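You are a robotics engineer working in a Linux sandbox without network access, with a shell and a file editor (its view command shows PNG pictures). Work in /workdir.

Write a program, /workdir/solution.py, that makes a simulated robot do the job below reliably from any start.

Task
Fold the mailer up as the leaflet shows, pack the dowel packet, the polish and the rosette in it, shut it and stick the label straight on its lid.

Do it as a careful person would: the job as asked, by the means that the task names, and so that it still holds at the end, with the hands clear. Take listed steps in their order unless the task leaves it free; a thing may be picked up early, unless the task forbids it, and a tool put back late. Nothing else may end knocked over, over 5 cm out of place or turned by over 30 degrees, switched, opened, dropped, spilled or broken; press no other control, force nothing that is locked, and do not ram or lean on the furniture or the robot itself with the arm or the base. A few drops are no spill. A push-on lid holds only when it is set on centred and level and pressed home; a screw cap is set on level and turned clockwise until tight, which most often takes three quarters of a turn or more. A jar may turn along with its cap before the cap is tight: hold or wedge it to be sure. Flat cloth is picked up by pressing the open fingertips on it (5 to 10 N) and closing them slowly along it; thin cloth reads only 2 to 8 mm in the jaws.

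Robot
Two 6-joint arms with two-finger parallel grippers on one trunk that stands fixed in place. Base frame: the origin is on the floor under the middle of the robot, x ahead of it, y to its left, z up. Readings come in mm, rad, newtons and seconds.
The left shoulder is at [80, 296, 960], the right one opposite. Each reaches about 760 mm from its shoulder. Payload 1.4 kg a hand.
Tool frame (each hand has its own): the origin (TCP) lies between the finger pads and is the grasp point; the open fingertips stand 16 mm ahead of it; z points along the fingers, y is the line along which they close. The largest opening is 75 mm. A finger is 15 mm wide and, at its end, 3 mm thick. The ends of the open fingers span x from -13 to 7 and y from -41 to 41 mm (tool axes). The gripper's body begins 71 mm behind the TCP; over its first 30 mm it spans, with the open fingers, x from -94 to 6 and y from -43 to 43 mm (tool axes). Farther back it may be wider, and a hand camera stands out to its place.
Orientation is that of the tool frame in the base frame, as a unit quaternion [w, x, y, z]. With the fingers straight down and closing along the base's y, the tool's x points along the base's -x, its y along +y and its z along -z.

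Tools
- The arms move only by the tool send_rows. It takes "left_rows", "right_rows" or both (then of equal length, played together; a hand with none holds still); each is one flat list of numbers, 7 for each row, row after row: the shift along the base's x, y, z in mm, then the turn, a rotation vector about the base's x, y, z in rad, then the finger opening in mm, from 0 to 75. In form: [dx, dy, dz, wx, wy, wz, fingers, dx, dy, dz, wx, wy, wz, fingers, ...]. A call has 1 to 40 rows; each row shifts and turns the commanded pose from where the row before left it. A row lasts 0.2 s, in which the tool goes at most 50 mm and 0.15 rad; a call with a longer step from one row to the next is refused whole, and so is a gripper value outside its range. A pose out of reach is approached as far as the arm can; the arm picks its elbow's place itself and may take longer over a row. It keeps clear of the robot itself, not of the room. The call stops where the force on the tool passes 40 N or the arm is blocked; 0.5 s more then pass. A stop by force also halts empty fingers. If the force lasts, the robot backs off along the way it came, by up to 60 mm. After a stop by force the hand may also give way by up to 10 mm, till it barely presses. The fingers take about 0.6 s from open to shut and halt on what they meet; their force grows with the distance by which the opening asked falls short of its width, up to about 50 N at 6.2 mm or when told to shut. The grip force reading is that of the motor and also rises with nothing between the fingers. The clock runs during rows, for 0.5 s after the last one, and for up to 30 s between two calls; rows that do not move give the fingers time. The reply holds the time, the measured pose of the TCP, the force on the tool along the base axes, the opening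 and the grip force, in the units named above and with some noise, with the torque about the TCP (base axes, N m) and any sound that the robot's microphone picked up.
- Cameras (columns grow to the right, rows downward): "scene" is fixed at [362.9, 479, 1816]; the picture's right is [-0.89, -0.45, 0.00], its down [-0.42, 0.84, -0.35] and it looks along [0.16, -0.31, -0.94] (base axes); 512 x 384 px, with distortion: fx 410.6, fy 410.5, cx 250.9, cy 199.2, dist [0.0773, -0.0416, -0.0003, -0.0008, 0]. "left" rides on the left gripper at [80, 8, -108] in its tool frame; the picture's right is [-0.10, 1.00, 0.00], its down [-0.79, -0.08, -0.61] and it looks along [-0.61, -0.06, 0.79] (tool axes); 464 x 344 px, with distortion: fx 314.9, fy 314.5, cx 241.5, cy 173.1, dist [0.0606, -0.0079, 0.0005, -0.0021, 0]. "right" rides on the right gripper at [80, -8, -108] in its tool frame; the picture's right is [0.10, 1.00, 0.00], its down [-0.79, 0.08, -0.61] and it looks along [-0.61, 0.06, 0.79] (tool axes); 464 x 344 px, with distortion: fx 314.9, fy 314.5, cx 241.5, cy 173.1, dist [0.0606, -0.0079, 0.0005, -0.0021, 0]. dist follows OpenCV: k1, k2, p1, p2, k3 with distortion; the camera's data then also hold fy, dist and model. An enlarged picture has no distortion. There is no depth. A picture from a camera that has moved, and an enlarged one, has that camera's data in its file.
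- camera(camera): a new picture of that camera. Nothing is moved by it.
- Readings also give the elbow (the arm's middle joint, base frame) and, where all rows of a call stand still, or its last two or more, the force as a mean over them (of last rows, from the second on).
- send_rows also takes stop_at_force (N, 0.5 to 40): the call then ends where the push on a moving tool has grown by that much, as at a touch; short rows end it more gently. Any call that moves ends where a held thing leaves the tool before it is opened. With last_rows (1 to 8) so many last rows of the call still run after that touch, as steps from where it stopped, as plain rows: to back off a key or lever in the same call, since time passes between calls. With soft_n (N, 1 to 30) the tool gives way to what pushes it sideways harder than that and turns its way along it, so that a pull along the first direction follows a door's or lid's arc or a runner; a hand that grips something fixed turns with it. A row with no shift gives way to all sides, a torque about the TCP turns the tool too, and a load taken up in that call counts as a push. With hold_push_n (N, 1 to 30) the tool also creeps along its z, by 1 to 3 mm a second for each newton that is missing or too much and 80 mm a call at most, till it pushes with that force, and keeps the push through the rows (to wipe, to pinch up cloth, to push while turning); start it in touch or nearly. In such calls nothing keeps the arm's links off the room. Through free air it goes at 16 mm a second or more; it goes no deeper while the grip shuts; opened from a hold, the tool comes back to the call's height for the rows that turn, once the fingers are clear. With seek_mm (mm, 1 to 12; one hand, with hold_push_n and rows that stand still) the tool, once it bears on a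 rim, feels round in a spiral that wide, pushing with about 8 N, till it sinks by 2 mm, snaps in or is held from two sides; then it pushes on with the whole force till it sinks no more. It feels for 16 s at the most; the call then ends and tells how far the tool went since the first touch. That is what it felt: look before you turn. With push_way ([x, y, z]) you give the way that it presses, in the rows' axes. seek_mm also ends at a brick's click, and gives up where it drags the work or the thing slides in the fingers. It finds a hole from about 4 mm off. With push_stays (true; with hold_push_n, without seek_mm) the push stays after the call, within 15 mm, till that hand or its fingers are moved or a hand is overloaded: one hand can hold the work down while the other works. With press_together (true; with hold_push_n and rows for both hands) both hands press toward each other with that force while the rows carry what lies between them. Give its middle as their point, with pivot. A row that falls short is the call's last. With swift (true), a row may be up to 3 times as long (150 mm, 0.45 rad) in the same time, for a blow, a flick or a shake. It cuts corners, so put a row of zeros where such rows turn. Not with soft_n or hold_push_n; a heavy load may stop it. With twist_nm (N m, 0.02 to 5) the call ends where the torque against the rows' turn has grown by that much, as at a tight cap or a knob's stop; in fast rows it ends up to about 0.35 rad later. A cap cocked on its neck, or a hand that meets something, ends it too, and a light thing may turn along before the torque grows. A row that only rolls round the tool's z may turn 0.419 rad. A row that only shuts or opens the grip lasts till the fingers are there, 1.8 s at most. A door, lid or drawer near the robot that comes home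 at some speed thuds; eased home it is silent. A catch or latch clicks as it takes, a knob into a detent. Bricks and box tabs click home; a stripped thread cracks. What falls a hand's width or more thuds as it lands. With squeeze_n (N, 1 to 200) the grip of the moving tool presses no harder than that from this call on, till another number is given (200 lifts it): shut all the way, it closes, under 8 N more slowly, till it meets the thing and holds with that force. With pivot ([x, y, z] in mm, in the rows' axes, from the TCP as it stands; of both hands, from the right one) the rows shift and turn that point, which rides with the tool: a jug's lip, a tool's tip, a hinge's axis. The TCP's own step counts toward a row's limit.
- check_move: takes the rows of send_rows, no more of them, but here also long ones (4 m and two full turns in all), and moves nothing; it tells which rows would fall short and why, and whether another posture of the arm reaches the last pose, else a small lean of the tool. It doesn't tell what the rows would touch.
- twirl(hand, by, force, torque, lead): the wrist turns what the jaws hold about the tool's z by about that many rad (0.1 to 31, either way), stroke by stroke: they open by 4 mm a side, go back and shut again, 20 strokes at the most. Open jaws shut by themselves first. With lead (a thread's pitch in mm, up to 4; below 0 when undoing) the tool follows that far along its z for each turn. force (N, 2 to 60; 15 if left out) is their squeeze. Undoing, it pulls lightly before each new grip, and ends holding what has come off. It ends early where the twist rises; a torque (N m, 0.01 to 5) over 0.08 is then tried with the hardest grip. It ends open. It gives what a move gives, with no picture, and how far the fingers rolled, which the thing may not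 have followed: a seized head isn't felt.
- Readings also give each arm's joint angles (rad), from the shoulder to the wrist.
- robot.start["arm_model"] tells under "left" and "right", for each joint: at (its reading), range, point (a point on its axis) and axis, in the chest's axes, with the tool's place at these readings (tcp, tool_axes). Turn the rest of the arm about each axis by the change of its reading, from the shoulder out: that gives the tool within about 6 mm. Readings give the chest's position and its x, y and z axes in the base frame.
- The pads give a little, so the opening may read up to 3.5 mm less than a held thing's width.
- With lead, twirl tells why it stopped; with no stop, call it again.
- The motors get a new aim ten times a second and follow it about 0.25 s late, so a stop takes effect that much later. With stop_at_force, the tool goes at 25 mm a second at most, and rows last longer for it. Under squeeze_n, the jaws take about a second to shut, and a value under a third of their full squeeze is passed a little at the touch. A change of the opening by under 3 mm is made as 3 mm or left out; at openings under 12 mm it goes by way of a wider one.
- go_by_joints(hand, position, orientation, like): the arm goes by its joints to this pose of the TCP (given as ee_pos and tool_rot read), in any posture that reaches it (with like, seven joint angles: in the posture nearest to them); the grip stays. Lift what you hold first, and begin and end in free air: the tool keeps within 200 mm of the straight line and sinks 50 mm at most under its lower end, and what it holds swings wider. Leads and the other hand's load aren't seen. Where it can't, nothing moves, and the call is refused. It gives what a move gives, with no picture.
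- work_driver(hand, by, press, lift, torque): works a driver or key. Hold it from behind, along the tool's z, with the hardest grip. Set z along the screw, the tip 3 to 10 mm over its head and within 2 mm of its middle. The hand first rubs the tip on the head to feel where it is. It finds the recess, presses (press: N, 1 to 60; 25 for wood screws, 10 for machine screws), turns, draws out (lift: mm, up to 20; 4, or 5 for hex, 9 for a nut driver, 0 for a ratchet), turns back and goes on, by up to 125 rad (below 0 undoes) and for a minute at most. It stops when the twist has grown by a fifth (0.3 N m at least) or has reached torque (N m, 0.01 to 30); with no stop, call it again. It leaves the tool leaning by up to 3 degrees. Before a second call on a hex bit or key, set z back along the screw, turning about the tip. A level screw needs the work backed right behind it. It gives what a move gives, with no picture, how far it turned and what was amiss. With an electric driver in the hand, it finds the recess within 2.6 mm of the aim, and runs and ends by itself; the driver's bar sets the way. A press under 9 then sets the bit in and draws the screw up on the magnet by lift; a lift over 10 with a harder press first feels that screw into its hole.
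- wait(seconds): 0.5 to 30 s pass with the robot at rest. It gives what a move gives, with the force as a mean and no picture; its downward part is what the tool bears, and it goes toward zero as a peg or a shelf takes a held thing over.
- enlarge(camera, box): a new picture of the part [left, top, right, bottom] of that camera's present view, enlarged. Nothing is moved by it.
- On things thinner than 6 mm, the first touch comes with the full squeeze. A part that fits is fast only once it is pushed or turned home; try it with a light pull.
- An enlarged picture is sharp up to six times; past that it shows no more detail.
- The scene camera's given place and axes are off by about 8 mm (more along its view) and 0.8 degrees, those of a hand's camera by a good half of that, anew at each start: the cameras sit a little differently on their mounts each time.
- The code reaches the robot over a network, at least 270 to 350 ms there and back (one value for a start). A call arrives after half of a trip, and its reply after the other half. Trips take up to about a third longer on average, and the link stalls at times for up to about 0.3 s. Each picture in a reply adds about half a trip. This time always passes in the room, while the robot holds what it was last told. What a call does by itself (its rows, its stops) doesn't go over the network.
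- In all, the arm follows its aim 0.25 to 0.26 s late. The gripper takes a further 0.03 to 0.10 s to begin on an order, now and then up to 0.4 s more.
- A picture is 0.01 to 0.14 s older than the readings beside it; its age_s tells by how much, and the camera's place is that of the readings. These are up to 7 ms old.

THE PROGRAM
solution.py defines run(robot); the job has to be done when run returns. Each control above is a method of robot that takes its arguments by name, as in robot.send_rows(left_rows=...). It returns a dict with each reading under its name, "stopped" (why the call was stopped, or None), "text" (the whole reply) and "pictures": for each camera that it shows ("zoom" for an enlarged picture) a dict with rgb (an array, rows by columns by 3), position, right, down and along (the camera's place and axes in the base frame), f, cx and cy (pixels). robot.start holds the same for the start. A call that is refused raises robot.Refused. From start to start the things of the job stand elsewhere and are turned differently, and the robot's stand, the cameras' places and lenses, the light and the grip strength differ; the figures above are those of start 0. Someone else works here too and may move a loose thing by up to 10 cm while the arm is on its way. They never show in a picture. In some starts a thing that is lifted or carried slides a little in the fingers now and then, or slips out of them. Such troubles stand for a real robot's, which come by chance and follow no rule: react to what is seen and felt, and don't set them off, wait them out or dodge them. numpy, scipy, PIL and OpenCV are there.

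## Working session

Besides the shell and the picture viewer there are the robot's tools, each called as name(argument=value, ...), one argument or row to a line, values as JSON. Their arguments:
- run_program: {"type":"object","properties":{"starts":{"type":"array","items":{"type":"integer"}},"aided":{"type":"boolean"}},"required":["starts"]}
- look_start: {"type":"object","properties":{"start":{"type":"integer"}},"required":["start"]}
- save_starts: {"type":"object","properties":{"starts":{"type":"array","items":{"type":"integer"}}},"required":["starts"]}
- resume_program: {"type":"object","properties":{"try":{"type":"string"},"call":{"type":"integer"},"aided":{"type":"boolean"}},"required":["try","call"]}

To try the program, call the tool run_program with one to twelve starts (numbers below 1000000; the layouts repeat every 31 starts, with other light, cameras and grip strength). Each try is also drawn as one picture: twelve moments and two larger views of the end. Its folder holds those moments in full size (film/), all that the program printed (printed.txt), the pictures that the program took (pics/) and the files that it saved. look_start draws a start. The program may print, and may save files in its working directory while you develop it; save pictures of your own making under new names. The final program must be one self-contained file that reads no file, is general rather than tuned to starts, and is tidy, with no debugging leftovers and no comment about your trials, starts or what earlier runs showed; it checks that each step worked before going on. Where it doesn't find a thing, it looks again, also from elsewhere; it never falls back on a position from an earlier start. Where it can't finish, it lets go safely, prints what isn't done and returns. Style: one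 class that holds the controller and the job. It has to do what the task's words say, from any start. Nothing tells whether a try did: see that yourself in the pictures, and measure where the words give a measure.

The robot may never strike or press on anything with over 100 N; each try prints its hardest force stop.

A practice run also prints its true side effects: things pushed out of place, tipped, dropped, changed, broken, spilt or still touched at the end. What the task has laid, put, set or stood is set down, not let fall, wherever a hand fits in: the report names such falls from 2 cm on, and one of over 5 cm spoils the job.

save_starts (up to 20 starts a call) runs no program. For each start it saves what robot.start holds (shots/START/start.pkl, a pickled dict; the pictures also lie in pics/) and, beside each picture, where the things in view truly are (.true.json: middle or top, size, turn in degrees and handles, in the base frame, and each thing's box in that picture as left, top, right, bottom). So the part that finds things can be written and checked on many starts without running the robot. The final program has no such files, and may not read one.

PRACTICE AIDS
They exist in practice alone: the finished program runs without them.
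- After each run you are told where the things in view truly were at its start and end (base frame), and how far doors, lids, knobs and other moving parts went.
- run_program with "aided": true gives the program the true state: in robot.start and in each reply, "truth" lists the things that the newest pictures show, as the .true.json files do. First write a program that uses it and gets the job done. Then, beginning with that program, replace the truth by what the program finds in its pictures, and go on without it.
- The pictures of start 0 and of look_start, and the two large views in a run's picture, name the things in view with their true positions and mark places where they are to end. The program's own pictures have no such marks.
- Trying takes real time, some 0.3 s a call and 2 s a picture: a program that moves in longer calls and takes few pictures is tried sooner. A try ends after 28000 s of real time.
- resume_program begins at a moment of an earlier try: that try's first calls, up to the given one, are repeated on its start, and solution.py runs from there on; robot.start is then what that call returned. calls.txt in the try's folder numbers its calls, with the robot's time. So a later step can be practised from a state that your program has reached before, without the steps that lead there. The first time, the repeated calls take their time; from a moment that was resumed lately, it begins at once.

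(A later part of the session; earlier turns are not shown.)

```bash
cd /workdir/dev; cat planar/ps.py; cat src/10_head.py
```

```text
"""planar quasi-static model of the shut op"""
import numpy as np
R=np.radians
L,T=99.4,47.7
def U(a): return np.stack([-np.sin(R(a)),np.cos(R(a))])
def N(a): return np.stack([np.cos(R(a)),np.sin(R(a))])
def d(a,b): return (a*b).sum(0)
def cr(a,b): return a[0]*b[1]-a[1]*b[0]
def moment(a,mx,rest0,P,law):
    rest=np.maximum(.655*(mx-15.3),rest0)
    span=(np.maximum(rest,0)/.655+15.3-rest) if law==0 else 18
    return P*np.clip((a-rest)/span,-1,1)
def simulate(way,l0,t0,law,n=120,seed=0,W=1.2,mu=.6,mut=.5,err=2.,held=False,verbose=False,gain=.7):
    g=np.random.default_rng(seed)
    l=l0+g.normal(0,2,n);t=t0+g.normal(0,4,n);lr,tr=l.copy(),t.copy();lm,tm=l.copy(),t.copy();yb=np.zeros(n)
    Pl=g.uniform(130,200,n);Pt=Pl*.95*g.uniform(.8,1.1,n);C=g.uniform(2,5,(2,n));cal=g.normal(0,err,(2,n));rerr=g.normal(0,1.5,n)
    mu=mu*g.uniform(.85,1.15,n);mut=mut*g.uniform(.8,1.2,n)
    if verbose: cal[:,0]=0;rerr[0]=0;C[:,0]=3.5;l[0]=lr[0]=l0;t[0]=tr[0]=t0;Pl[0]=170;Pt[0]=160
    p=way[0]['tip'][:,None]+cal;cmd=p.copy();extra=np.zeros((2,n));tilt=way[0]['tilt'];op=way[0]['op']
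    s=np.zeros((2,n));last=None;margin=np.full(n,np.nan);lost=np.zeros(n,bool);k=12.;h=.012
    for w in way[1:]:
      for again in (0,1):
        new=w['tip'][:,None]+cal+C*(w['F'][:,None]+extra+g.normal(0,.5,(2,n)))
        if again:
            new=np.where(redo,new,cmd)
            if not redo.any(): break
        c0,ti0,op0=cmd,tilt,op;M=900
        for i in range(M):
            u=min(1,i/(.5*M));cmd=c0+(new-c0)*u;tilt=ti0+(w['tilt']-ti0)*u;op=op0+(w['op']-op0)*u
            H=np.stack([51.6+yb,54.5+0*yb]);ul,nl,ut,nt=U(l),N(l),U(l+t),N(l+t);A=H+L*ul;cl=N(tilt+rerr);up=U(tilt+rerr)
            f,r=p-op/2*cl,p+op/2*cl
            r1,r2=d(f-A,ut),d(A-r,ul);g1,g2=d(f-A,nt)-1.5,d(r-A,nl)-1.5
            n1=k*np.maximum(-g1,0)*(r1>0)*(r1<T)*(g1>-4);n2=k*np.maximum(-g2,0)*(r2>0)*(g2>-4)
            cur=np.stack([r1,r2])
            if last is not None: s=np.clip(s+k*(cur-last),-mu*np.stack([n1,n2]),mu*np.stack([n1,n2]))
            last=cur
            F1=-n1*nt+s[0]*ut;F2=-n2*nl-s[1]*ul
            # apex against the fingers' inner faces
            dep=d(A-p,up);side=d(A-p,cl);n3=k*np.maximum(np.abs(side)-op/2+1.5,0)*(dep>0)*(np.abs(side)<op/2+3);F3=-np.sign(side)*n3*cl
            lm,tm=np.maximum(lm,l),np.maximum(tm,t)
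            Ql=cr(f-H,F1)+cr(r-H,F2)+cr(A-H,F3)-moment(l,lm,lr,Pl,law);Qt=cr(f-A,F1)-moment(t,tm,tr,Pt,law)
            Ft=F1+F2+F3;fr=mut*np.maximum(W-Ft[1],0)
            if not held: yb=yb+h*np.sign(Ft[0])*np.maximum(np.abs(Ft[0])-fr,0)
            l=l+np.degrees(h*Ql/90**2);t=t+np.degrees(h*Qt/35**2)
            p=p+h*((cmd-p)/C-Ft)*1.5
            E=A+T*ut;hit=np.isnan(margin)&(E[1]<54.5);margin[hit]=(E[0]-1.5-yb+50.1)[hit]
        lag=w['tip'][:,None]+cal-p
        if not again or 1:
            e=extra+gain*lag/(C+.3);e*=np.minimum(1,3/np.linalg.norm(e,axis=0));extra=e if not again else np.where(redo,e,extra)
        redo=np.linalg.norm(lag,axis=0)>w.get('tol',12)
      if verbose: print(w['a'],'l %.0f t %.0f yb %.1f r %.0f %.0f n %.1f %.1f s %.1f %.1f F'%(l[0],t[0],yb[0],r1[0],r2[0],n1[0],n2[0],s[0,0],s[1,0]),Ft[:,0].round(1),w['F'].round(1),'lag',lag[:,0].round(1),'op %.0f'%op,'| t',np.percentile(t,[10,50,90]).round(),'l',np.percentile(l,[10,50,90]).round(),'yb',np.percentile(yb,[10,90]).round())
    return margin,tm,yb
def report(name,*a,**k):
    out=[]
    for law in (0,1):
        m,tm,yb=simulate(*a,law,**k);ok=m>.5
        out.append(f"law{law} in {ok.mean():.2f} tmax {np.percentile(tm[ok],[10,50,90,97]).round() if ok.any() else ''} never {np.isnan(m).mean():.2f}")
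    print(name,*out,flush=True)
def way_of(marks,l0,t0,P=150):
    way=[]
    for l,t,r,tilt,slack,F in marks:
        A=np.array([51.6,54.5])+L*U(l);pad=A+r*U(l+t)+1.5*N(l+t);cl=N(tilt)
        op=min(((A+1.5*N(l)-pad)@N(l))/(cl@N(l))+slack,72)
        if F is None:
            push=moment(t,t,t0,P,1)/r;F=-N(l)*moment(l,l,l0,P,1)/75-push*(N(l+t)+.3*N(l))
        way.append(dict(tip=pad+op/2*cl,op=op,tilt=tilt,F=np.array(F,float),a=(round(l),round(t))))
    return [{**way[0],'tip':way[0]['tip']+[0,10],'F':np.zeros(2)}]+way
if __name__=='__main__':
    for t0,peak in((89,122),(72,122),(72,114)):
        l0=8
        marks=[(l0,t0,22,0,8,None),(l0+6,t0+6,22,0,4,None)]+[(a,np.interp(a,(25,41,53,62,70),np.array((106,117,122,122,116))-122+peak),np.interp(a,(25,48,70),(24,30,25)),np.interp(a,(20,55),(0,25)),0,None) for a in np.linspace(25,70,8)]
        w=way_of(marks,l0,t0);simulate(w,l0,t0,1,verbose=True,W=.4 if t0==89 else 1.2,n=60);report((t0,peak),w,l0,t0,n=60)
"""Fold a mailer from its flat blank, pack three things in it, shut it and label it.

Units are mm, N and degrees; joint angles are in rad. Poses are those of the true fingertips. The box's own frame
has its origin under the middle of the base, x to the right of the box, y toward the lid and z up.
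"""
import re
from collections import Counter
from functools import partial
from itertools import product

import cv2
import numpy as np
from scipy.ndimage import distance_transform_edt, map_coordinates, uniform_filter1d
from scipy.optimize import least_squares
from scipy.sparse import csr_matrix
from scipy.sparse.csgraph import dijkstra
from scipy.spatial import cKDTree
from scipy.spatial.distance import cdist
from scipy.spatial.transform import Rotation

TABLE = 740.0
CARD = 3.0
X, Y, Z = np.eye(3)
MIDDLE = np.array([450.0, 150.0, TABLE])

SIDES = {"left": -1, "right": 1}
OTHER = {"left": "right", "right": "left"}
JOINTS = [0, 1, 3, 4, 5, 6]
TIP = np.array([-1.0, 0.0, 16.0])
DOWN = np.diag([-1.0, 1.0, -1.0])
FRICTION = np.radians([0.36, 1.45, 0.95, 0.85, 0.9, 0.78])
# Spread of the commanded pose (shift, turn) and of the joints' friction: at first, and what each move adds.
DOUBT = np.r_[[3.0] * 3, [0.008] * 3, 0.25 * FRICTION]
DRIFT = np.r_[[0.25] * 3, [0.0004] * 3, 0.015 * FRICTION]
DEADBAND = np.radians([0.05, 0.05, 0.07, 0.1, 0.1, 0.3])
PLAY = np.radians([0.2, 0.08, 0.05, 0.06, 0.1, 0.09])
STIFFNESS = np.array([80e3, 80e3, 80e3, 11e3, 11e3, 11e3])
# Spread of an arm's errors: joint zeros, foot shift and tilt, camera shift and turn, sag, link lengths.
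ARM_ERRORS = np.r_[0.015, 0.03, 0.03, 0.04, 0.04, 0.05, [10.0] * 3, 0.006, 0.012, 0.005, [4.5] * 3, [0.007] * 3,
                   0.002, 0.002, 0.01, [3.0] * 4]
ARM_USUAL = np.r_[np.zeros(10), -0.022, np.zeros(10), -5, 0, -2, -3]

# Balls that cover a hand, from the fingertips back: x, y, z from the tips, the finger they ride on, radius.
HAND = np.array([(x, s * y, z, s, r) for x, y, z, r in
                 [(0, 1, -5, 6), (-1, 2, -17, 7), (-13, 2, -20, 7), (-4, 5, -38, 10), (-24, 5, -40, 10),
                  (-7, 9, -60, 13), (-30, 9, -60, 13), (-50, 9, -66, 13),
                  (-10, 12, -80, 15), (-44, 12, -80, 15), (-78, 12, -82, 15)] for s in (-1, 1)]
                + [(x, y, -101, 0, 17) for x in (-9, -44, -78) for y in (-40, -14, 14, 40)]
                + [(-44, 0, -140, 0, 36), (-44, 0, -182, 0, 38), (8, 0, -135, 0, 14), (35, 0, -133, 0, 13),
                   (58, 0, -130, 0, 13), (84, 0, -127, 0, 26)], float)
# Points along the four edges of a finger, from the tip of its pad.
FINGER = np.array([(x, y, -back) for back in np.arange(0, 56, 1.5)
                   for x in (7, -7 - 0.75 * back) for y in (0, np.interp(back, (0, 2, 28, 58), (1.5, 3, 7, 19)))])
# Balls along the links: link, part of its length, offset toward the wrist's motor, radius.
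ARM = [(2, 1.0, 64, 44), (2, 0.5, 14, 44), (1, 1.0, 0, 46), (1, 0.8, 0, 42), (1, 0.6, 0, 46), (1, 0.4, 0, 52),
       (1, 0.2, 0, 54), (1, 0.0, 0, 56), (0, 0.6, 0, 60), (0, 0.25, 0, 60)]
RADII = np.r_[HAND[:, 4], [ball[3] for ball in ARM]]
UPPER_ARM = len(RADII) - 2
# How much nearer each ball may come to the card and the table while the fingers work on them.
TOUCH = np.r_[[60] * 6, [16] * 16, np.zeros(len(RADII) - 22)]

# The blank's right half: parent, a point on the hinge, the way out from the hinge, outline.
HALF_BLANK = {
    "base": (None, (0, 0), (0, 1), [(0, -51.6), (93.2, -51.6), (93.2, 51.6), (0, 51.6)]),
    "front wall": ("base", (0, -51.6), (0, -1),
                   [(0, -93), (5.2, -94.4), (9.1, -98.2), (10.5, -103.8), (89.7, -103.8), (89.7, -51.6), (0, -51.6)]),
    "back wall": ("base", (0, 51.6), (0, 1), [(0, 51.6), (89.7, 51.6), (89.7, 104.6), (0, 104.6)]),
    "lid": ("back wall", (0, 104.6), (0, 1), [(0, 104.6), (81.5, 104.6), (81.5, 204), (0, 204)]),
    "tuck": ("lid", (0, 204), (0, 1),
             [(0, 204), (77, 204), (77, 229.5), (75.6, 237), (70.7, 245.3), (63, 250.2), (55, 251.7), (0, 251.7)]),
    "front ear": ("front wall", (89.7, -72), (1, 0),
                  [(89.7, -101.8), (111, -100.4), (135.5, -85.8), (135.5, -58.3), (131.5, -54), (89.7, -54)]),
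    "back ear": ("back wall", (89.7, 72), (1, 0),
                 [(89.7, 54.7), (131.5, 54.7), (135.7, 58.5), (135.7, 86), (111, 100.6), (89.7, 102.3)]),
    "wing": ("lid", (81.5, 137), (1, 0), [(81.5, 107), (88.5, 108.3), (96.5, 112), (104.5, 118.5), (112, 127.5),
                                          (125.4, 149.5), (125.4, 182.5), (81.5, 197.5)]),
    "outer wall": ("base", (93.2, 0), (1, 0),
                   [(93.2, -51.6), (100, -52.6), (146.2, -52.6), (146.2, 52.4), (100, 52.4), (93.2, 51.6)]),
    "wall top": ("outer wall", (146.2, 0), (1, 0), [(146.2, -48.8), (153.15, -48.4), (153.15, 48.4), (146.2, 48.8)]),
    "inner wall": ("wall top", (153.15, 0), (1, 0), [(153.15, -48.4), (202, -45.7), (202, -9), (204.4, -8),
                                                     (204.4, 8), (202, 9), (202, 45.7), (153.15, 48.4)]),
}
# For some panels: the last one in their row, the row's length, and how far out it is pushed once it stands upright.
ROWS = {"front wall": ("front wall", 52.2, 39), "back wall": ("tuck", 200.1, 80),
        "left outer wall": ("left inner wall", 108.8, 84), "right outer wall": ("right inner wall", 108.8, 84)}
SLOT = (83.6, 88.0, 10.7)
# A crease gives way at this moment for each mm of its length, and keeps a share of the angle beyond its give.
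CREASE, KEEPS, GIVE = 0.75, 0.64, 14.0
CLAMP = 26.0
BALANCE = np.array([0.0, 52.0, 0.0])

# The things to pack: length, width (0 if round), height.
THINGS = {"dowel packet": (56, 36, 20), "polish": (45, 0, 18), "rosette": (42, 0, 18)}
SPOTS = {"dowel packet": (0, -15), "polish": (39, 22), "rosette": (-39, 22)}
LABEL = (60.0, 80.0)
# Where the label's middle goes, and how far it stands out from the fingertips that hold it.
LABEL_SPOT = np.array([25.0, 2.0, 56.0])
OVERHANG = 66.0
FEEDER = (120.0, 118.0, 75.0)
# How an edge shows: against what is not card, against other card, or by the dashes of its cut flutes.
BARE, SHADE, FLUTES = range(3)
CELL = 4.0
GRID = np.stack(np.meshgrid(np.arange(120, 1000, CELL), np.arange(-680, 760, CELL), [TABLE], indexing="ij"), -1)[:, :, 0]


def vec(*a):
    return np.array(a, float)


def unit(v):
    return v / np.linalg.norm(v, axis=-1, keepdims=True)


def exp(v):
    return cv2.Rodrigues(np.asarray(v, float))[0]


def log(R):
    w = 0.5 * vec(R[2, 1] - R[1, 2], R[0, 2] - R[2, 0], R[1, 0] - R[0, 1])
    s, c = np.linalg.norm(w), 0.5 * (np.trace(R) - 1)
    if s < 1e-4:
        return w if c > 0 else cv2.Rodrigues(R)[0].ravel()
    return w * np.arctan2(s, c) / s


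def turn(axis, degrees):
    return exp(np.asarray(axis) * np.radians(degrees))


def cos(degrees):
    return np.cos(np.radians(degrees))


def sin(degrees):
    return np.sin(np.radians(degrees))


def heading(v):
    return np.degrees(np.arctan2(v[1], v[0]))


def wrap(degrees, period=360):
    return (degrees + period / 2) % period - period / 2


def cross(a, b):
    return np.stack([a[..., 1] * b[..., 2] - a[..., 2] * b[..., 1], a[..., 2] * b[..., 0] - a[..., 0] * b[..., 2],
                     a[..., 0] * b[..., 1] - a[..., 1] * b[..., 0]], -1)


def dot(a, b):
    return (a * b).sum(-1)


def tool_axes(along, across):
    """Axes of a hand whose fingers point one way and close as nearly as they can along another."""
    z = unit(np.asarray(along, float))
    y = unit(across - z * (z @ across))
    return np.array([cross(y, z), y, z]).T


def pusher(push, tilt, lean, flip):
    """Axes of a hand that closes along a level way; its tips tilt ahead along that way and lean to its left."""
    tilted = turn(cross(Z, push), -tilt)
    return tool_axes(tilted @ turn(push, lean) @ -Z, flip * tilted @ push)


def grip_pose(foot, heading, lean):
    """Where the fingertips are, and the hand's axes, when it grips a thing that stands at a place."""
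    R = turn(Z, heading) @ pusher(X, 0, lean, -1)
    return foot + 13 * Z + 6 * R[:, 2], R


def leaning(rng, most, count):
    """Random axes of a hand that points down or leans by up to so much."""
    angles = rng.uniform((0, 0, -180), (360, most, 180), (count, 3))
    return Rotation.from_euler("ZYZ", angles, degrees=True).as_matrix() @ DOWN


def reaching(foot, tips):
    """Axes of a hand that leans out from its arm's foot as suits the reach to these places."""
    out = (tips - foot)[..., :2]
    tilt = np.interp(np.linalg.norm(out, axis=-1), (250, 450, 680), (0, -22, -52))
    return Rotation.from_euler("ZY", np.stack([heading(out.T), tilt], -1), degrees=True).as_matrix() @ DOWN


def levers(tcp, R, points, axes):
    """How far the hand's weight hangs out from the shoulder, the elbow and the wrist."""
    return cross(tcp + R @ vec(-40, 0, -120) - points[1:4], axes[1:4])[:, 2]


def line(a, b, step):
    """Postures along the straight way from one to another."""
    n = int(np.abs((b - a) * [1.3, 1.3, 1.1, 0.8, 0.8, 0.6]).max() / step) + 1
    return a + (b - a) * (np.arange(n)[:, None] + 1) / n


def camera_axes(pic):
    u, _, vt = np.linalg.svd(np.array([pic["right"], pic["down"], pic["along"]], float).T)
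    return u @ vt


def pixel(d, pic):
    """Pixels of points given in the camera's own axes."""
    z = np.maximum(d[..., 2], 1.0)
    x, y = d[..., 0] / z, d[..., 1] / z
    k = pic.get("dist", np.zeros(5))
    r2 = np.minimum(x * x + y * y, 2.0)
    m = 1 + k[0] * r2 + k[1] * r2 * r2
    return np.stack([pic["f"] * (x * m + 2 * k[2] * x * y + k[3] * (r2 + 2 * x * x)) + pic["cx"],
                     pic.get("fy", pic["f"]) * (y * m + k[2] * (r2 + 2 * y * y) + 2 * k[3] * x * y) + pic["cy"]], -1)


def project(points, pic):
    return pixel((points - pic["at"]) @ pic["R"], pic)


def rays(uv, pic):
    """Unit rays through pixels, in the base frame."""
    d = np.zeros(np.shape(uv)[:-1] + (3,)) + Z
    for _ in range(4):
        d[..., :2] += (uv - pixel(d, pic)) / pic["f"]
    return unit(d) @ pic["R"].T


def sample(image, uv, outside=0.0):
    return map_coordinates(image, np.moveaxis(uv[..., ::-1], -1, 0), order=1, cval=outside)


def on_plane(uv, pic, z):
    """Where the rays through pixels meet a level plane."""
    d = rays(np.asarray(uv, float), pic)
    return pic["at"] + d * ((z - pic["at"][2]) / np.minimum(d[..., 2], -1e-3))[..., None]


def blobs(mask):
    """Outlines of the separate parts of a mask."""
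    found = cv2.findContours(mask.astype(np.uint8), cv2.RETR_EXTERNAL, cv2.CHAIN_APPROX_NONE)[0]
    return [contour[:, 0] for contour in found if len(contour) > 12]


def filled(shape, polygon):
    return cv2.fillPoly(np.zeros(shape, np.uint8), [np.round(polygon).astype(np.int32)], 1) > 0


def hull(points):
    return cv2.convexHull(np.asarray(points, np.float32))[:, 0]


def block(middle, size, yaw=0.0):
    """Points through a box, or a disc if it has no width, that stands at a place on the table."""
    length, width, height = size
    if width:
        plan = np.array(list(product(*(np.linspace(-a / 2, a / 2, int(a / 10) + 2) for a in (length, width)))))
    else:
        plan = np.array([(r * cos(a), r * sin(a)) for r in (length / 5, length / 2) for a in range(0, 360, 20)])
    points = [np.c_[plan, np.full(len(plan), z)] for z in np.linspace(0, height, int(height / 12) + 2)]
    return np.concatenate(points) @ turn(Z, yaw).T + vec(middle[0], middle[1], TABLE)


def disc(radius):
    return cv2.getStructuringElement(cv2.MORPH_ELLIPSE, (2 * radius + 1,) * 2)


def blank_panels():
    """Each panel's hinge, its map (4 pixels a mm), and points over its face and along its rim."""
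    panels = {}
    for part, (parent, hinge, way, outline) in HALF_BLANK.items():
        outline = np.array(outline, float)
        if way[0] == 0:
            layouts = [(part, parent, 1, np.r_[outline, outline[::-1] * [-1, 1]])]
        else:
            layouts = [(f"{side} {part}", parent if parent in panels else f"{side} {parent}", s, outline[::s] * [s, 1])
                       for side, s in SIDES.items()]
        for name, mother, s, polygon in layouts:
            polygon = polygon[(polygon[:, 0] != 0) | (part == "front wall") & (polygon[:, 1] < -60)]
            loops = [polygon] + [vec((a, -SLOT[2]), (a, SLOT[2]), (b, SLOT[2]), (b, -SLOT[2]))
                                 for a, b in (SLOT[:2], (-SLOT[1], -SLOT[0])) if part == "base"]
            rim, normals = [], []
            for loop in loops:
                for a, b in zip(loop, np.roll(loop, -1, 0)):
                    length = np.linalg.norm(b - a)
                    count = int((length - 1) / 4)
                    for u in (np.arange(count) + 0.5) / max(count, 1):
                        rim.append([*(a + (b - a) * (1.5 + u * (length - 3)) / length), CARD / 2])
                        normals.append([(b - a)[1] / length, (a - b)[0] / length, 0])
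            corner = polygon.min(0) - 1
            image = np.zeros((4 * (np.ptp(polygon, axis=0) + 2)).astype(int)[::-1], np.uint8)
            cv2.fillPoly(image, [np.round(4 * (loop - corner)).astype(np.int32) for loop in loops], 1)
            face = np.argwhere(image[14::28, 14::28])[:, ::-1] * 7 + 3.5 + corner
            out = vec(s * way[0], way[1], 0)
            panels[name] = dict(parent=mother, hinge=vec(s * hinge[0], hinge[1], CARD / 2), out=out, axis=cross(out, Z),
                                corner=corner, map=image, rim=np.array(rim), normals=np.array(normals),
                                points=np.r_[rim, np.c_[face, np.full(len(face), CARD / 2)]],
                                chain=[name] + (panels[mother]["chain"] if mother else []))
            reach = (polygon - panels[name]["hinge"][:2]) @ out[:2]
            panels[name]["moment"] = CREASE * np.ptp(polygon[reach < 1] @ cross(out, Z)[:2])
    return panels


def over(name, points):
    """Which points, given in the flat blank's frame, lie over or under a panel."""
    panel = PANELS[name]
    size = np.array(panel["map"].shape[::-1])
    u, v = np.clip(4 * (points[:, :2] - panel["corner"]) + 0.5, 0, size - 1).astype(int).T
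    return panel["map"][v, u] > 0


PANELS = blank_panels()
NAMES = list(PANELS)
# All points along the panels' rims: their panels, their ways out, and which lie on a cut, not on a crease.
RIM, OUTWARD = (np.concatenate([PANELS[name][key] for name in NAMES]) for key in ("rim", "normals"))
OWNER = np.repeat(np.arange(len(NAMES)), [len(PANELS[name]["rim"]) for name in NAMES])
CUT = ~np.any([over(name, RIM + 0.7 * OUTWARD) for name in NAMES], 0)
# The panel of each of the card's points.
SOURCE = np.repeat(np.arange(len(NAMES)), [len(PANELS[name]["points"]) for name in NAMES])
# For each crease, the panels that it carries.
RIDES = {name: np.array([name in PANELS[other]["chain"] for other in NAMES]) for name in NAMES}


def panel_frames(angles):
    """For each panel, the turn and shift that take it from the flat blank to its folded place."""
    frames = {"base": (np.eye(3), np.zeros(3))}
    for name in NAMES[1:]:
        panel = PANELS[name]
        R, t = frames[panel["parent"]]
        folded = R @ turn(panel["axis"], angles[name])
        frames[name] = folded, t + (R - folded) @ panel["hinge"]
    return frames


def card_points(angles):
    return np.concatenate([PANELS[name]["points"] @ R.T + t for name, (R, t) in panel_frames(angles).items()])


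def placed(angles, name, point):
    """Where a point of a panel, given in the flat blank's frame, has got to."""
    R, t = panel_frames(angles)[name]
    return R @ point + t


def touching(angles, name, point, R, lead):
    """Where a pad's tip is when its finger touches a panel's face near a point on it, and the way that it pushes.

    The finger is the one on the side of the tool's y given by lead; with lead 0 the fingers are shut."""
    (axes, shift), face = panel_frames(angles)[name], -1 if point[2] else 1
    finger = np.concatenate([FINGER * [1, side, 1] for side in ([lead] if lead else [1, -1])]) @ R.T @ axes
    depth = (face * finger[over(name, finger + point), 2]).max(initial=0)
    return axes @ (point - face * depth * Z) + shift, face * axes[:, 2]


def sole(R, opening=0.0):
    """How far the fingers' lowest corner lies below the middle of their tips, for one or many sets of axes."""
    return -(np.concatenate([FINGER * [1, s, 1] + s * opening / 2 * Y for s in (1, -1)]) @ R[..., 2, :].T).min(0)


def finger_gap(card, tips, Rs, openings):
    """How near the fingers come to a tree of the card's points, up to 7 mm, in one or many poses."""
    local = np.concatenate([FINGER * [1, s, 1] + np.multiply.outer(openings, [s * Y / 2]) for s in (1, -1)], -2)
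    return card.query(tips[..., None, :] + local @ Rs.swapaxes(-1, -2), distance_upper_bound=7)[0].min(-1, initial=7)


def limited(v, most):
    return v * min(1, most / (np.linalg.norm(v) + 1e-9))


def span(rest):
    """How far a crease that rests at an angle bends on before it gives way."""
    return max(rest, 0) * (1 / KEEPS - 1) + GIVE


def spring(name, rest, angle):
    """The moment with which a crease resists at an angle."""
    return PANELS[name]["moment"] * np.clip((angle - rest) / span(rest), 0.02, 1)


def sprung(angle):
    """The angle to which a crease springs back from this one."""
    return KEEPS * (angle - GIVE)


def bowed(angles, names, point, push):
    """The angles of the creases between a push on a point and the crease that it works on."""
    panels = {name: PANELS[name] for name in names}
    return {name: angles[name] + span(angles[name]) * min(push * (point - p["hinge"]) @ p["out"] / p["moment"], 1)
            for name, p in panels.items()}


def needed_press(holds, tips, forces):
    """How hard each of some points must be held down, for the mailer neither to slide nor to tip under these pushes."""
    twist = np.abs(cross(tips - holds[:, None], forces)[..., 2]) / np.where(np.abs(holds[:, :1]) < 93.2, 90, 45)
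    press = (forces[:, 2] + (np.linalg.norm(forces[:, :2], axis=1) + twist) / 0.55).max(1)
    for way, edge in ((X, 93.2), (-X, 93.2), (Y, 51.6), (-Y, 51.6)):
        tipping = (forces[:, 2] * (edge - tips @ way) + forces @ way * tips[:, 2]).max()
        lever = edge - holds @ way
        hinged = tipping + forces[:, 2].max() * 60 * (lever < -53) - 65
        press = np.maximum(press, np.where(lever > 0, (tipping - 50) / np.maximum(lever, 1), hinged))
    return press


def side_wall(side, outer, bend):
    """A side wall's three angles, from the first and the sum of the other two."""
    top = np.interp(bend, (0, 75, 180), (0, 72, 86))
    return {f"{side} outer wall": outer, f"{side} wall top": top, f"{side} inner wall": bend - top}


def bend_of(angles, side):
    return angles[f"{side} wall top"] + angles[f"{side} inner wall"]


def row_and_ears(side):
    return [f"{side} {part}" for part in ("outer wall", "back ear", "front ear")]


def locked(angles, side):
    return angles[f"{side} outer wall"] > 80 and bend_of(angles, side) > 160


def stop(tip, R, opening=0.0, folds=None, force=0 * Z):
    """A pose on a hand's way in the box's frame, with the folds that have changed by then and the push it takes."""
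    return dict(tip=tip, R=R, opening=opening, folds=folds or {}, force=force)


def shifted(way, shift):
    return [{**s, "tip": s["tip"] + shift} for s in way]


def fold(name, lay_out, action, *outcomes):
    """A step of the folding: its name, what lays out its work, its action, and the angles that should or may come of it."""
    return name, lay_out, action, outcomes


def cast(origin, directions, frames):
    """The panel that each ray meets first (-1 for none), and how far off."""
    first, distance = np.full(len(directions), -1), np.full(len(directions), 1e5)
    for name, (R, t) in frames.items():
        o, d = (origin - t) @ R, directions @ R
        far = ((CARD if o[2] > CARD / 2 else 0) - o[2]) / np.where(d[:, 2] == 0, 1e-9, d[:, 2])
        hit = over(name, o + far[:, None] * d) & (far > 0) & (far < distance)
        first[hit], distance[hit] = NAMES.index(name), far[hit]
    return first, distance


def box_frame(place):
    return turn(Z, place[2]), vec(place[0], place[1], TABLE)


class Failure(Exception):
    """A step that could not be done."""
```

```bash
cd /workdir/dev; cat src/70_do.py
```

```text
    # ---------------------------------------------------------------- working on the card

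    def at(self, tip, R=None, opening=None, force=None, **_):
        """A stop for a move, from its values in the box's frame."""
        M, origin = box_frame(self.place)
        pushes = force is not None and force.any()
        return origin + M @ tip, None if R is None else M @ R, opening, M @ force if pushes else None

    def tip(self, hand):
        M, origin = box_frame(self.place)
        return (self.pose(hand)[0] - origin) @ M

    def touch_down(self, hand, tip):
        """Lower the fingers till they bear on what lies at about this place; tells how much higher they are."""
        self.move(hand, self.at(tip + 8 * Z), step=12, exact=3)
        self.move(hand, self.at(tip + 3 * Z), exact=1.2)
        self.move(hand, self.at(tip, force=-3 * Z), self.at(tip, force=-5 * Z))
        self.st(hand, "touch")
        return (self.tip(hand)[2] - tip[2]) * Z

    def take_hold(self, hand, tip, force):
        """Press the mailer down with a force or, with none, clamp its wall."""
        if not force:
            if self.move(hand, self.at(tip), step=12, exact=1.5):
                self.move(hand, (None, None, 0), rest=2)
            if not 0.8 < self.width(hand) < 15:
                raise Failure(f"the {hand} hand missed its hold")
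            return
        self.move(hand, self.at(tip + 5 * Z), step=12, exact=2.5)
        press = [self.at(tip, force=-share * force * Z) for share in (0, 0.3, 0.6, 1)]
        if not self.move(hand, *press, step=6):
            raise Failure(f"the {hand} hand cannot hold the mailer down")

    def let_go(self, hand, hold):
        if hold[0]["opening"] == CLAMP:
            self.move(hand, (None, None, CLAMP), rest=1)
        self.move(hand, self.at(hold[0]["tip"] + 4 * Z), self.at(**hold[1]), step=12)

    def follow(self, hand, way):
        """Go along a way stop by stop, pushing harder where the fingers lag; tells how many stops were reached."""
        extra = 0 * Z
        for i, s in enumerate(way):
            for again in (True, False):
                free = self.move(hand, self.at(**{**s, "force": s["force"] + extra}), step=12)
                self.st(hand, f"{[round(a) for a in s['folds'].values()]} plan {s['force'].round(1)} extra {extra.round(1)}")
                self.watch()
                lag = s["tip"] - self.tip(hand)
                if np.linalg.norm(lag) > (26 if free and again else 17 if free or again else 7):
                    return i
                J = box_frame(self.place)[0].T @ self.true_pose(hand, self.aim[hand])[2][:3]
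                extra = limited(extra + 0.7 * np.linalg.solve(J / STIFFNESS @ J.T + 0.3 * np.eye(3), lag), 3)
                if np.linalg.norm(lag) < (3 if s is way[-1] or not free else 12):
                    break
        return len(way)

    def swing(self, hand, way):
        self.move(hand, self.at(**way[1]), step=12, exact=1.5)
        reached = self.follow(hand, way[2:])
        self.peek()
        self.retrace(hand, way[:reached + 3])

    def sweep(self, hand, way):
        """Push a stiff flap round, the harder the less it yields, and keep up with the holding hand as that gives way."""
        def target(s):
            held, axes = self.pose(OTHER[hand])
            return held + axes @ rest_axes.T @ (self.at(**s)[0] - rest)

        (rest, rest_axes), extra = self.pose(OTHER[hand]), 0 * Z
        self.move(hand, self.at(**way[1]), step=12, exact=1.5)
        self.move(hand, self.at(way[2]["tip"]))
        for i in range(3, len(way)):
            _, R, _, force = self.at(**way[i])
            spin = cross(unit(self.at(**way[i - 1])[3]), unit(force))
            extra = exp(spin) @ extra
            for _ in range(4):
                self.move(hand, (target(way[i]), R, 0, force + extra), step=12)
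                lag = cross(unit(spin), cross(target(way[i]) - self.pose(hand)[0], unit(spin)))
                outward = unit(cross(force, spin))
                self.st(hand, f"{[round(a) for a in way[i]['folds'].values()]} plan {way[i]['force'].round(1)} extra {(extra @ box_frame(self.place)[0]).round(1)} lag {lag @ unit(force):.1f}/{np.linalg.norm(lag):.1f} held {((target(way[i]) - self.at(**way[i])[0]) @ box_frame(self.place)[0]).round(1)}")
                self.watch()
                extra = limited(extra + 0.12 * lag - outward * max((extra + 0.12 * lag) @ outward - 0.8, 0), 4)
                if lag @ unit(force) < 3:
                    break
            if lag @ unit(force) < -13:
                return self.move(hand, (self.pose(hand)[0] - 60 * R[:, 2],), step=10)
            if lag @ unit(force) > 10:
                break
        self.peek()
        self.retrace(hand, way[:i + 1])

    def retrace(self, hand, way):
        """Go back along a way, so that the card springs back gently."""
        self.move(hand, *(self.at(**{**s, "force": None}) for s in way[-2::-1]), step=25)

    def crease(self, hand, way):
        self.move(hand, self.at(**way[1]), step=12, exact=1.5)
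        reached = self.follow(hand, way[2:-2])
        if reached < len(way) - 7:
            return self.retrace(hand, way[:reached + 3])
        self.move(hand, *(self.at(**s) for s in way[-2:]), step=10)
        self.peek()

    def roll(self, hand, way):
        """The jaws rise as they close on the double wall, so that its tab clears the base, and pinch it till it clicks."""
        self.move(hand, self.at(**way[1]), step=12, exact=1.5)
        inward, clicks = np.sign(way[6]["force"]) * X, self.clicks
        reached = self.follow(hand, way[2:6] + shifted(way[6:7], 6 * inward))
        way = shifted(way, np.clip((self.tip(hand) - way[6]["tip"]) @ inward - 1, -2, 5) * inward)
        reached += self.follow(hand, way[7:-4]) if reached == 5 else 0
        if reached < len(way) - 7:
            tip, R = self.pose(hand)
            return self.move(hand, (tip, None, 74), (tip - 60 * R[:, 2],), step=8)
        self.move(hand, *(self.at(**s) for s in way[-4:-1]), step=2.5, rest=1, squeeze_n=20)
        for pinch in range(3):
            self.move(hand, (None, None, 0), rest=4, squeeze_n=20)
            self.st(hand, "pinched")
            self.peek()
            self.move(hand, self.at(self.tip(hand), force=-4 * Z), rest=2, step=3, squeeze_n=8)
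            self.move(hand, self.at(self.tip(hand)), (None, None, 15), step=1.5, rest=2)
            self.st(hand, "eased")
            self.peek()
            if self.clicks > clicks:
                break
            self.move(hand, self.at(self.tip(hand) + 5 * Z, None, 18), step=3)
        self.move(hand, (None, None, way[-1]["opening"]), self.at(**way[-1]), step=8)

    def scoop(self, hand, way):
        way = shifted(way, self.touch_down(hand, way[1]["tip"]))
        self.move(hand, self.at(way[2]["tip"], force=1.3 * way[2]["force"] - 3 * Z), step=3, rest=2)
        self.st(hand, "loaded")
        self.move(hand, *(self.at(**s) for s in way[2:]), step=5, rest=2)
        self.st(hand, "up")
        self.peek()
        self.move(hand, self.at(way[-1]["tip"]), self.at(way[-1]["tip"] - 25 * unit(way[2]["force"])), step=8)

    def spread_in_notch(self, hand, tip):
        """Set the shut fingers on the table in the flat front wall's notch and spread them; tells how much higher they are."""
        self.move(hand, self.at(tip + self.touch_down(hand, tip), None, 18, vec(0, 1.5, -4)), step=3, rest=2)
        self.st(hand, "spread")
        self.closeup(hand)
        return (self.tip(hand)[2] - tip[2]) * Z

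    def lift_by_notch(self, hand, way):
        way = shifted(way, self.spread_in_notch(hand, way[1]["tip"]))
        self.follow(hand, way[3:])
        self.closeup(hand)
        self.peek()
        self.move(hand, *(self.at(**{**s, "force": None}) for s in way[-2:4:-1]))
        self.move(hand, (None, None, 0), rest=1)
        self.move(hand, self.at(self.tip(hand) + vec(0, -25, 25)))

    def shut(self, hand, way):
        """Guide the tuck in, then press the lid home."""
        self.move(hand, self.at(**way[1]), step=12, exact=1.5)
        reached, clicks = self.follow(hand, way[2:-1]), self.clicks
        for force in (5, 10, 18) if reached == len(way) - 3 else ():
            self.move(hand, self.at(way[-2]["tip"], force=-force * Z), step=4, rest=2)
            self.st(hand, "pressed")
            self.peek()
            if self.clicks > clicks:
                break
        self.move(hand, self.at(self.tip(hand), None, 70), self.at(self.tip(hand) + 50 * Z), step=8)

    def fetch(self, name, grip):
        """Take a thing off the table with the right hand, unless it has been moved; tells whether it is held."""
        middle = self.things[name]["middle"]
        tip, R = grip_pose(middle * [1, 1, 0] + TABLE * Z, *grip)
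        self.go("right", tip + 70 * Z, R, 75)
        self.move("right", (tip + 38 * Z,), exact=2)
        pic = self.look("right")
        seen = self.find_things(pic).get(name)
        aside = np.linalg.norm(cross(unit(seen["middle"] - pic["at"]), middle - pic["at"])) if seen else np.inf
        self.note("before", name, aside, seen and ((seen["middle"] - middle).round(1), seen["match"]))
        if aside < 10 or self.tries[f"pack the {name}"] % 3 == 2 and not 16 < aside < np.inf:
            self.move("right", (tip + 20 * Z,), (tip,), step=8, exact=2)
            self.st("right", "round it")
            if self.pose("right")[0][2] - tip[2] < 6:
                self.move("right", (None, None, 0), rest=3, squeeze_n=11)
                self.st("right", "gripped")
            if not self.holding(name):
                self.move("right", (None, None, 75), rest=1)
        self.move("right", (tip + 70 * Z,), step=10)
        return self.holding(name)

    def put_back(self, thing, grip):
        tip, R = grip_pose(thing["middle"] * [1, 1, 0] + TABLE * Z, *grip)
        self.go("right", tip + 70 * Z, R, load=28)
        self.move("right", (tip,), step=8, exact=2)
        self.move("right", (None, None, 75), rest=2)
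        self.move("right", (tip + 70 * Z,))

    def holding(self, name):
        return any(size and -6 < self.width("right") - size < 5 for size in THINGS[name][:2])

    def set_down(self, name, plan):
        """Carry a thing into the tray and let go of it, unless it has slipped from the fingers."""
        way, (x, y, *_, yaw) = plan["way"], plan["settings"][1:]
        self.go("right", *self.at(**way[0])[:2], load=28)
        self.refine("right")
        self.move("right", self.at(way[1]["tip"]), exact=1.5)
        if not self.holding(name):
            return
        self.move("right", *(self.at(s["tip"]) for s in way[2:]), step=8, exact=2)
        self.st("right", "down")
        self.peek()
        self.packed[name] = block((x, y), THINGS[name], yaw) + (CARD - TABLE) * Z
        self.move("right", (None, None, self.width("right") + 9), rest=3)
        self.move("right", *(self.at(s["tip"]) for s in way[-2::-1]), step=8)

    def peel(self, hand, grip):
        """Take the label by its free end and peel it off the feeder; tells whether it is off."""
        tips, R = self.peel_way(*grip)
        self.go(hand, tips[0], R, 34)
        self.move(hand, (tips[1],), exact=2)
        self.move(hand, (tips[2],), step=8, exact=1.5)
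        self.move(hand, (None, None, 0), rest=3)
        self.st(hand, "pinched")
        self.move(hand, *((tip,) for tip in tips[3:]), step=5)
        self.st(hand, "peeled")
        left = self.find_label(self.zoom(self.label[0], 330))
        return self.width(hand) > 0.15 or left is None or np.linalg.norm(left[0] - self.label[0]) > 10

    def lay(self, hand, side, grip):
        """Carry the label to the lid, see how it sits in the fingers, and lay it on."""
        way = self.lay_way(side, grip)
        self.go(hand, *self.at(**way[0])[:2], load=70)
        self.refine(hand)
        self.move(hand, self.at(**way[1]), exact=1.5)
        way = self.lay_way(side, grip, *self.held_label(hand, side))
        self.move(hand, self.at(**way[1]), exact=1.5)
        self.peek()
        for s in way[2:6]:
            self.move(hand, self.at(**s), step=5, exact=None if s is way[5] else 2)
        self.peek()
        self.carried = {}
        self.move(hand, self.at(**way[6]), step=3, rest=2)
        self.move(hand, self.at(**way[7]), step=3)
        self.move(hand, self.at(**way[8]))

    def dab(self, hand, way):
        for s in way[1:-1]:
            self.move(hand, self.at(s["tip"] + 8 * Z), exact=3)
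            self.move(hand, *(self.at(s["tip"], force=-force * Z) for force in (0, 3, 5)), step=4, rest=3)
            self.st(hand, "dab")
            self.move(hand, self.at(s["tip"] + 12 * Z), step=6)
        self.move(hand, self.at(**way[-1]))

    def carry_out(self, plan, action):
        """One hand holds the card, if need be, while the other works."""
        hand, hold = plan["hand"], plan.get("hold")
        self.note("plan", hand, plan["settings"], plan["score"], *((hold[0]["tip"], hold[0]["R"][:, 2], hold[0]["R"][:, 1], hold[0]["opening"], plan["press"]) if hold else ()))
        self.park(*SIDES)
        if hold:
            self.go(OTHER[hand], *self.at(**hold[1])[:3])
            self.refine(OTHER[hand])
        try:
            if hold:
                self.take_hold(OTHER[hand], hold[0]["tip"], plan["press"])
                self.st(OTHER[hand], "hold")
            self.go(hand, *self.at(**plan["way"][0])[:3])
            self.refine(hand)
            action(hand, plan["way"])
            self.park(hand)
        finally:
            if hold:
                self.let_go(OTHER[hand], hold)

    def slide(self, hand, grip, path):
        """Take the mailer by a handle and slide it through a row of places."""
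        def pose(place):
            return self.handle_pose(hand, grip, *box_frame(place))

        self.park(OTHER[hand])
        tip, R = pose(self.place)
        pressed, spread = grip["R"] is None, 0 < grip["opening"] < 20
        free, held = (0, grip["opening"]) if spread else (grip["opening"], 0)
        self.go(hand, tip - 45 * R[:, 2], R, free)
        self.refine(hand)
        path = uniform_filter1d(np.r_[[self.place], path[1:], path[-1:]], 3, axis=0, mode="nearest")
        if spread and grip["tip"][2] < 5:
            grip = {**grip, "tip": grip["tip"] + self.spread_in_notch(hand, grip["tip"] * [1, 1, 0])}
        elif not self.move(hand, pose(self.place), step=12, exact=None if pressed else 1.2):
            return self.move(hand, (tip - 45 * R[:, 2],))
        self.move(hand, (*pose(self.place), held, -6 * Z if pressed else None), rest=1)
        self.st(hand, "taken")
        for first in range(1, len(path), 4):
            if spread and self.width(hand) > held - 0.6 or not spread and not pressed and self.width(hand) < 0.8:
                break
            stops = []
            for place in path[first:first + 4]:
                ahead = unit(pose(place)[0] - pose(self.place)[0] + 1e-6)
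                stops.append((*pose(place), held, 3 * ahead - 6 * Z if pressed else None))
                self.place = place
            self.move(hand, *stops, step=10)
            self.st(hand, "slid")
        tip, R = self.pose(hand)
        self.place = self.place + (tip - pose(self.place)[0]) * [1, 1, 0]
        self.move(hand, (tip, None, free), rest=1)
        self.move(hand, (tip - 35 * R[:, 2],))
```

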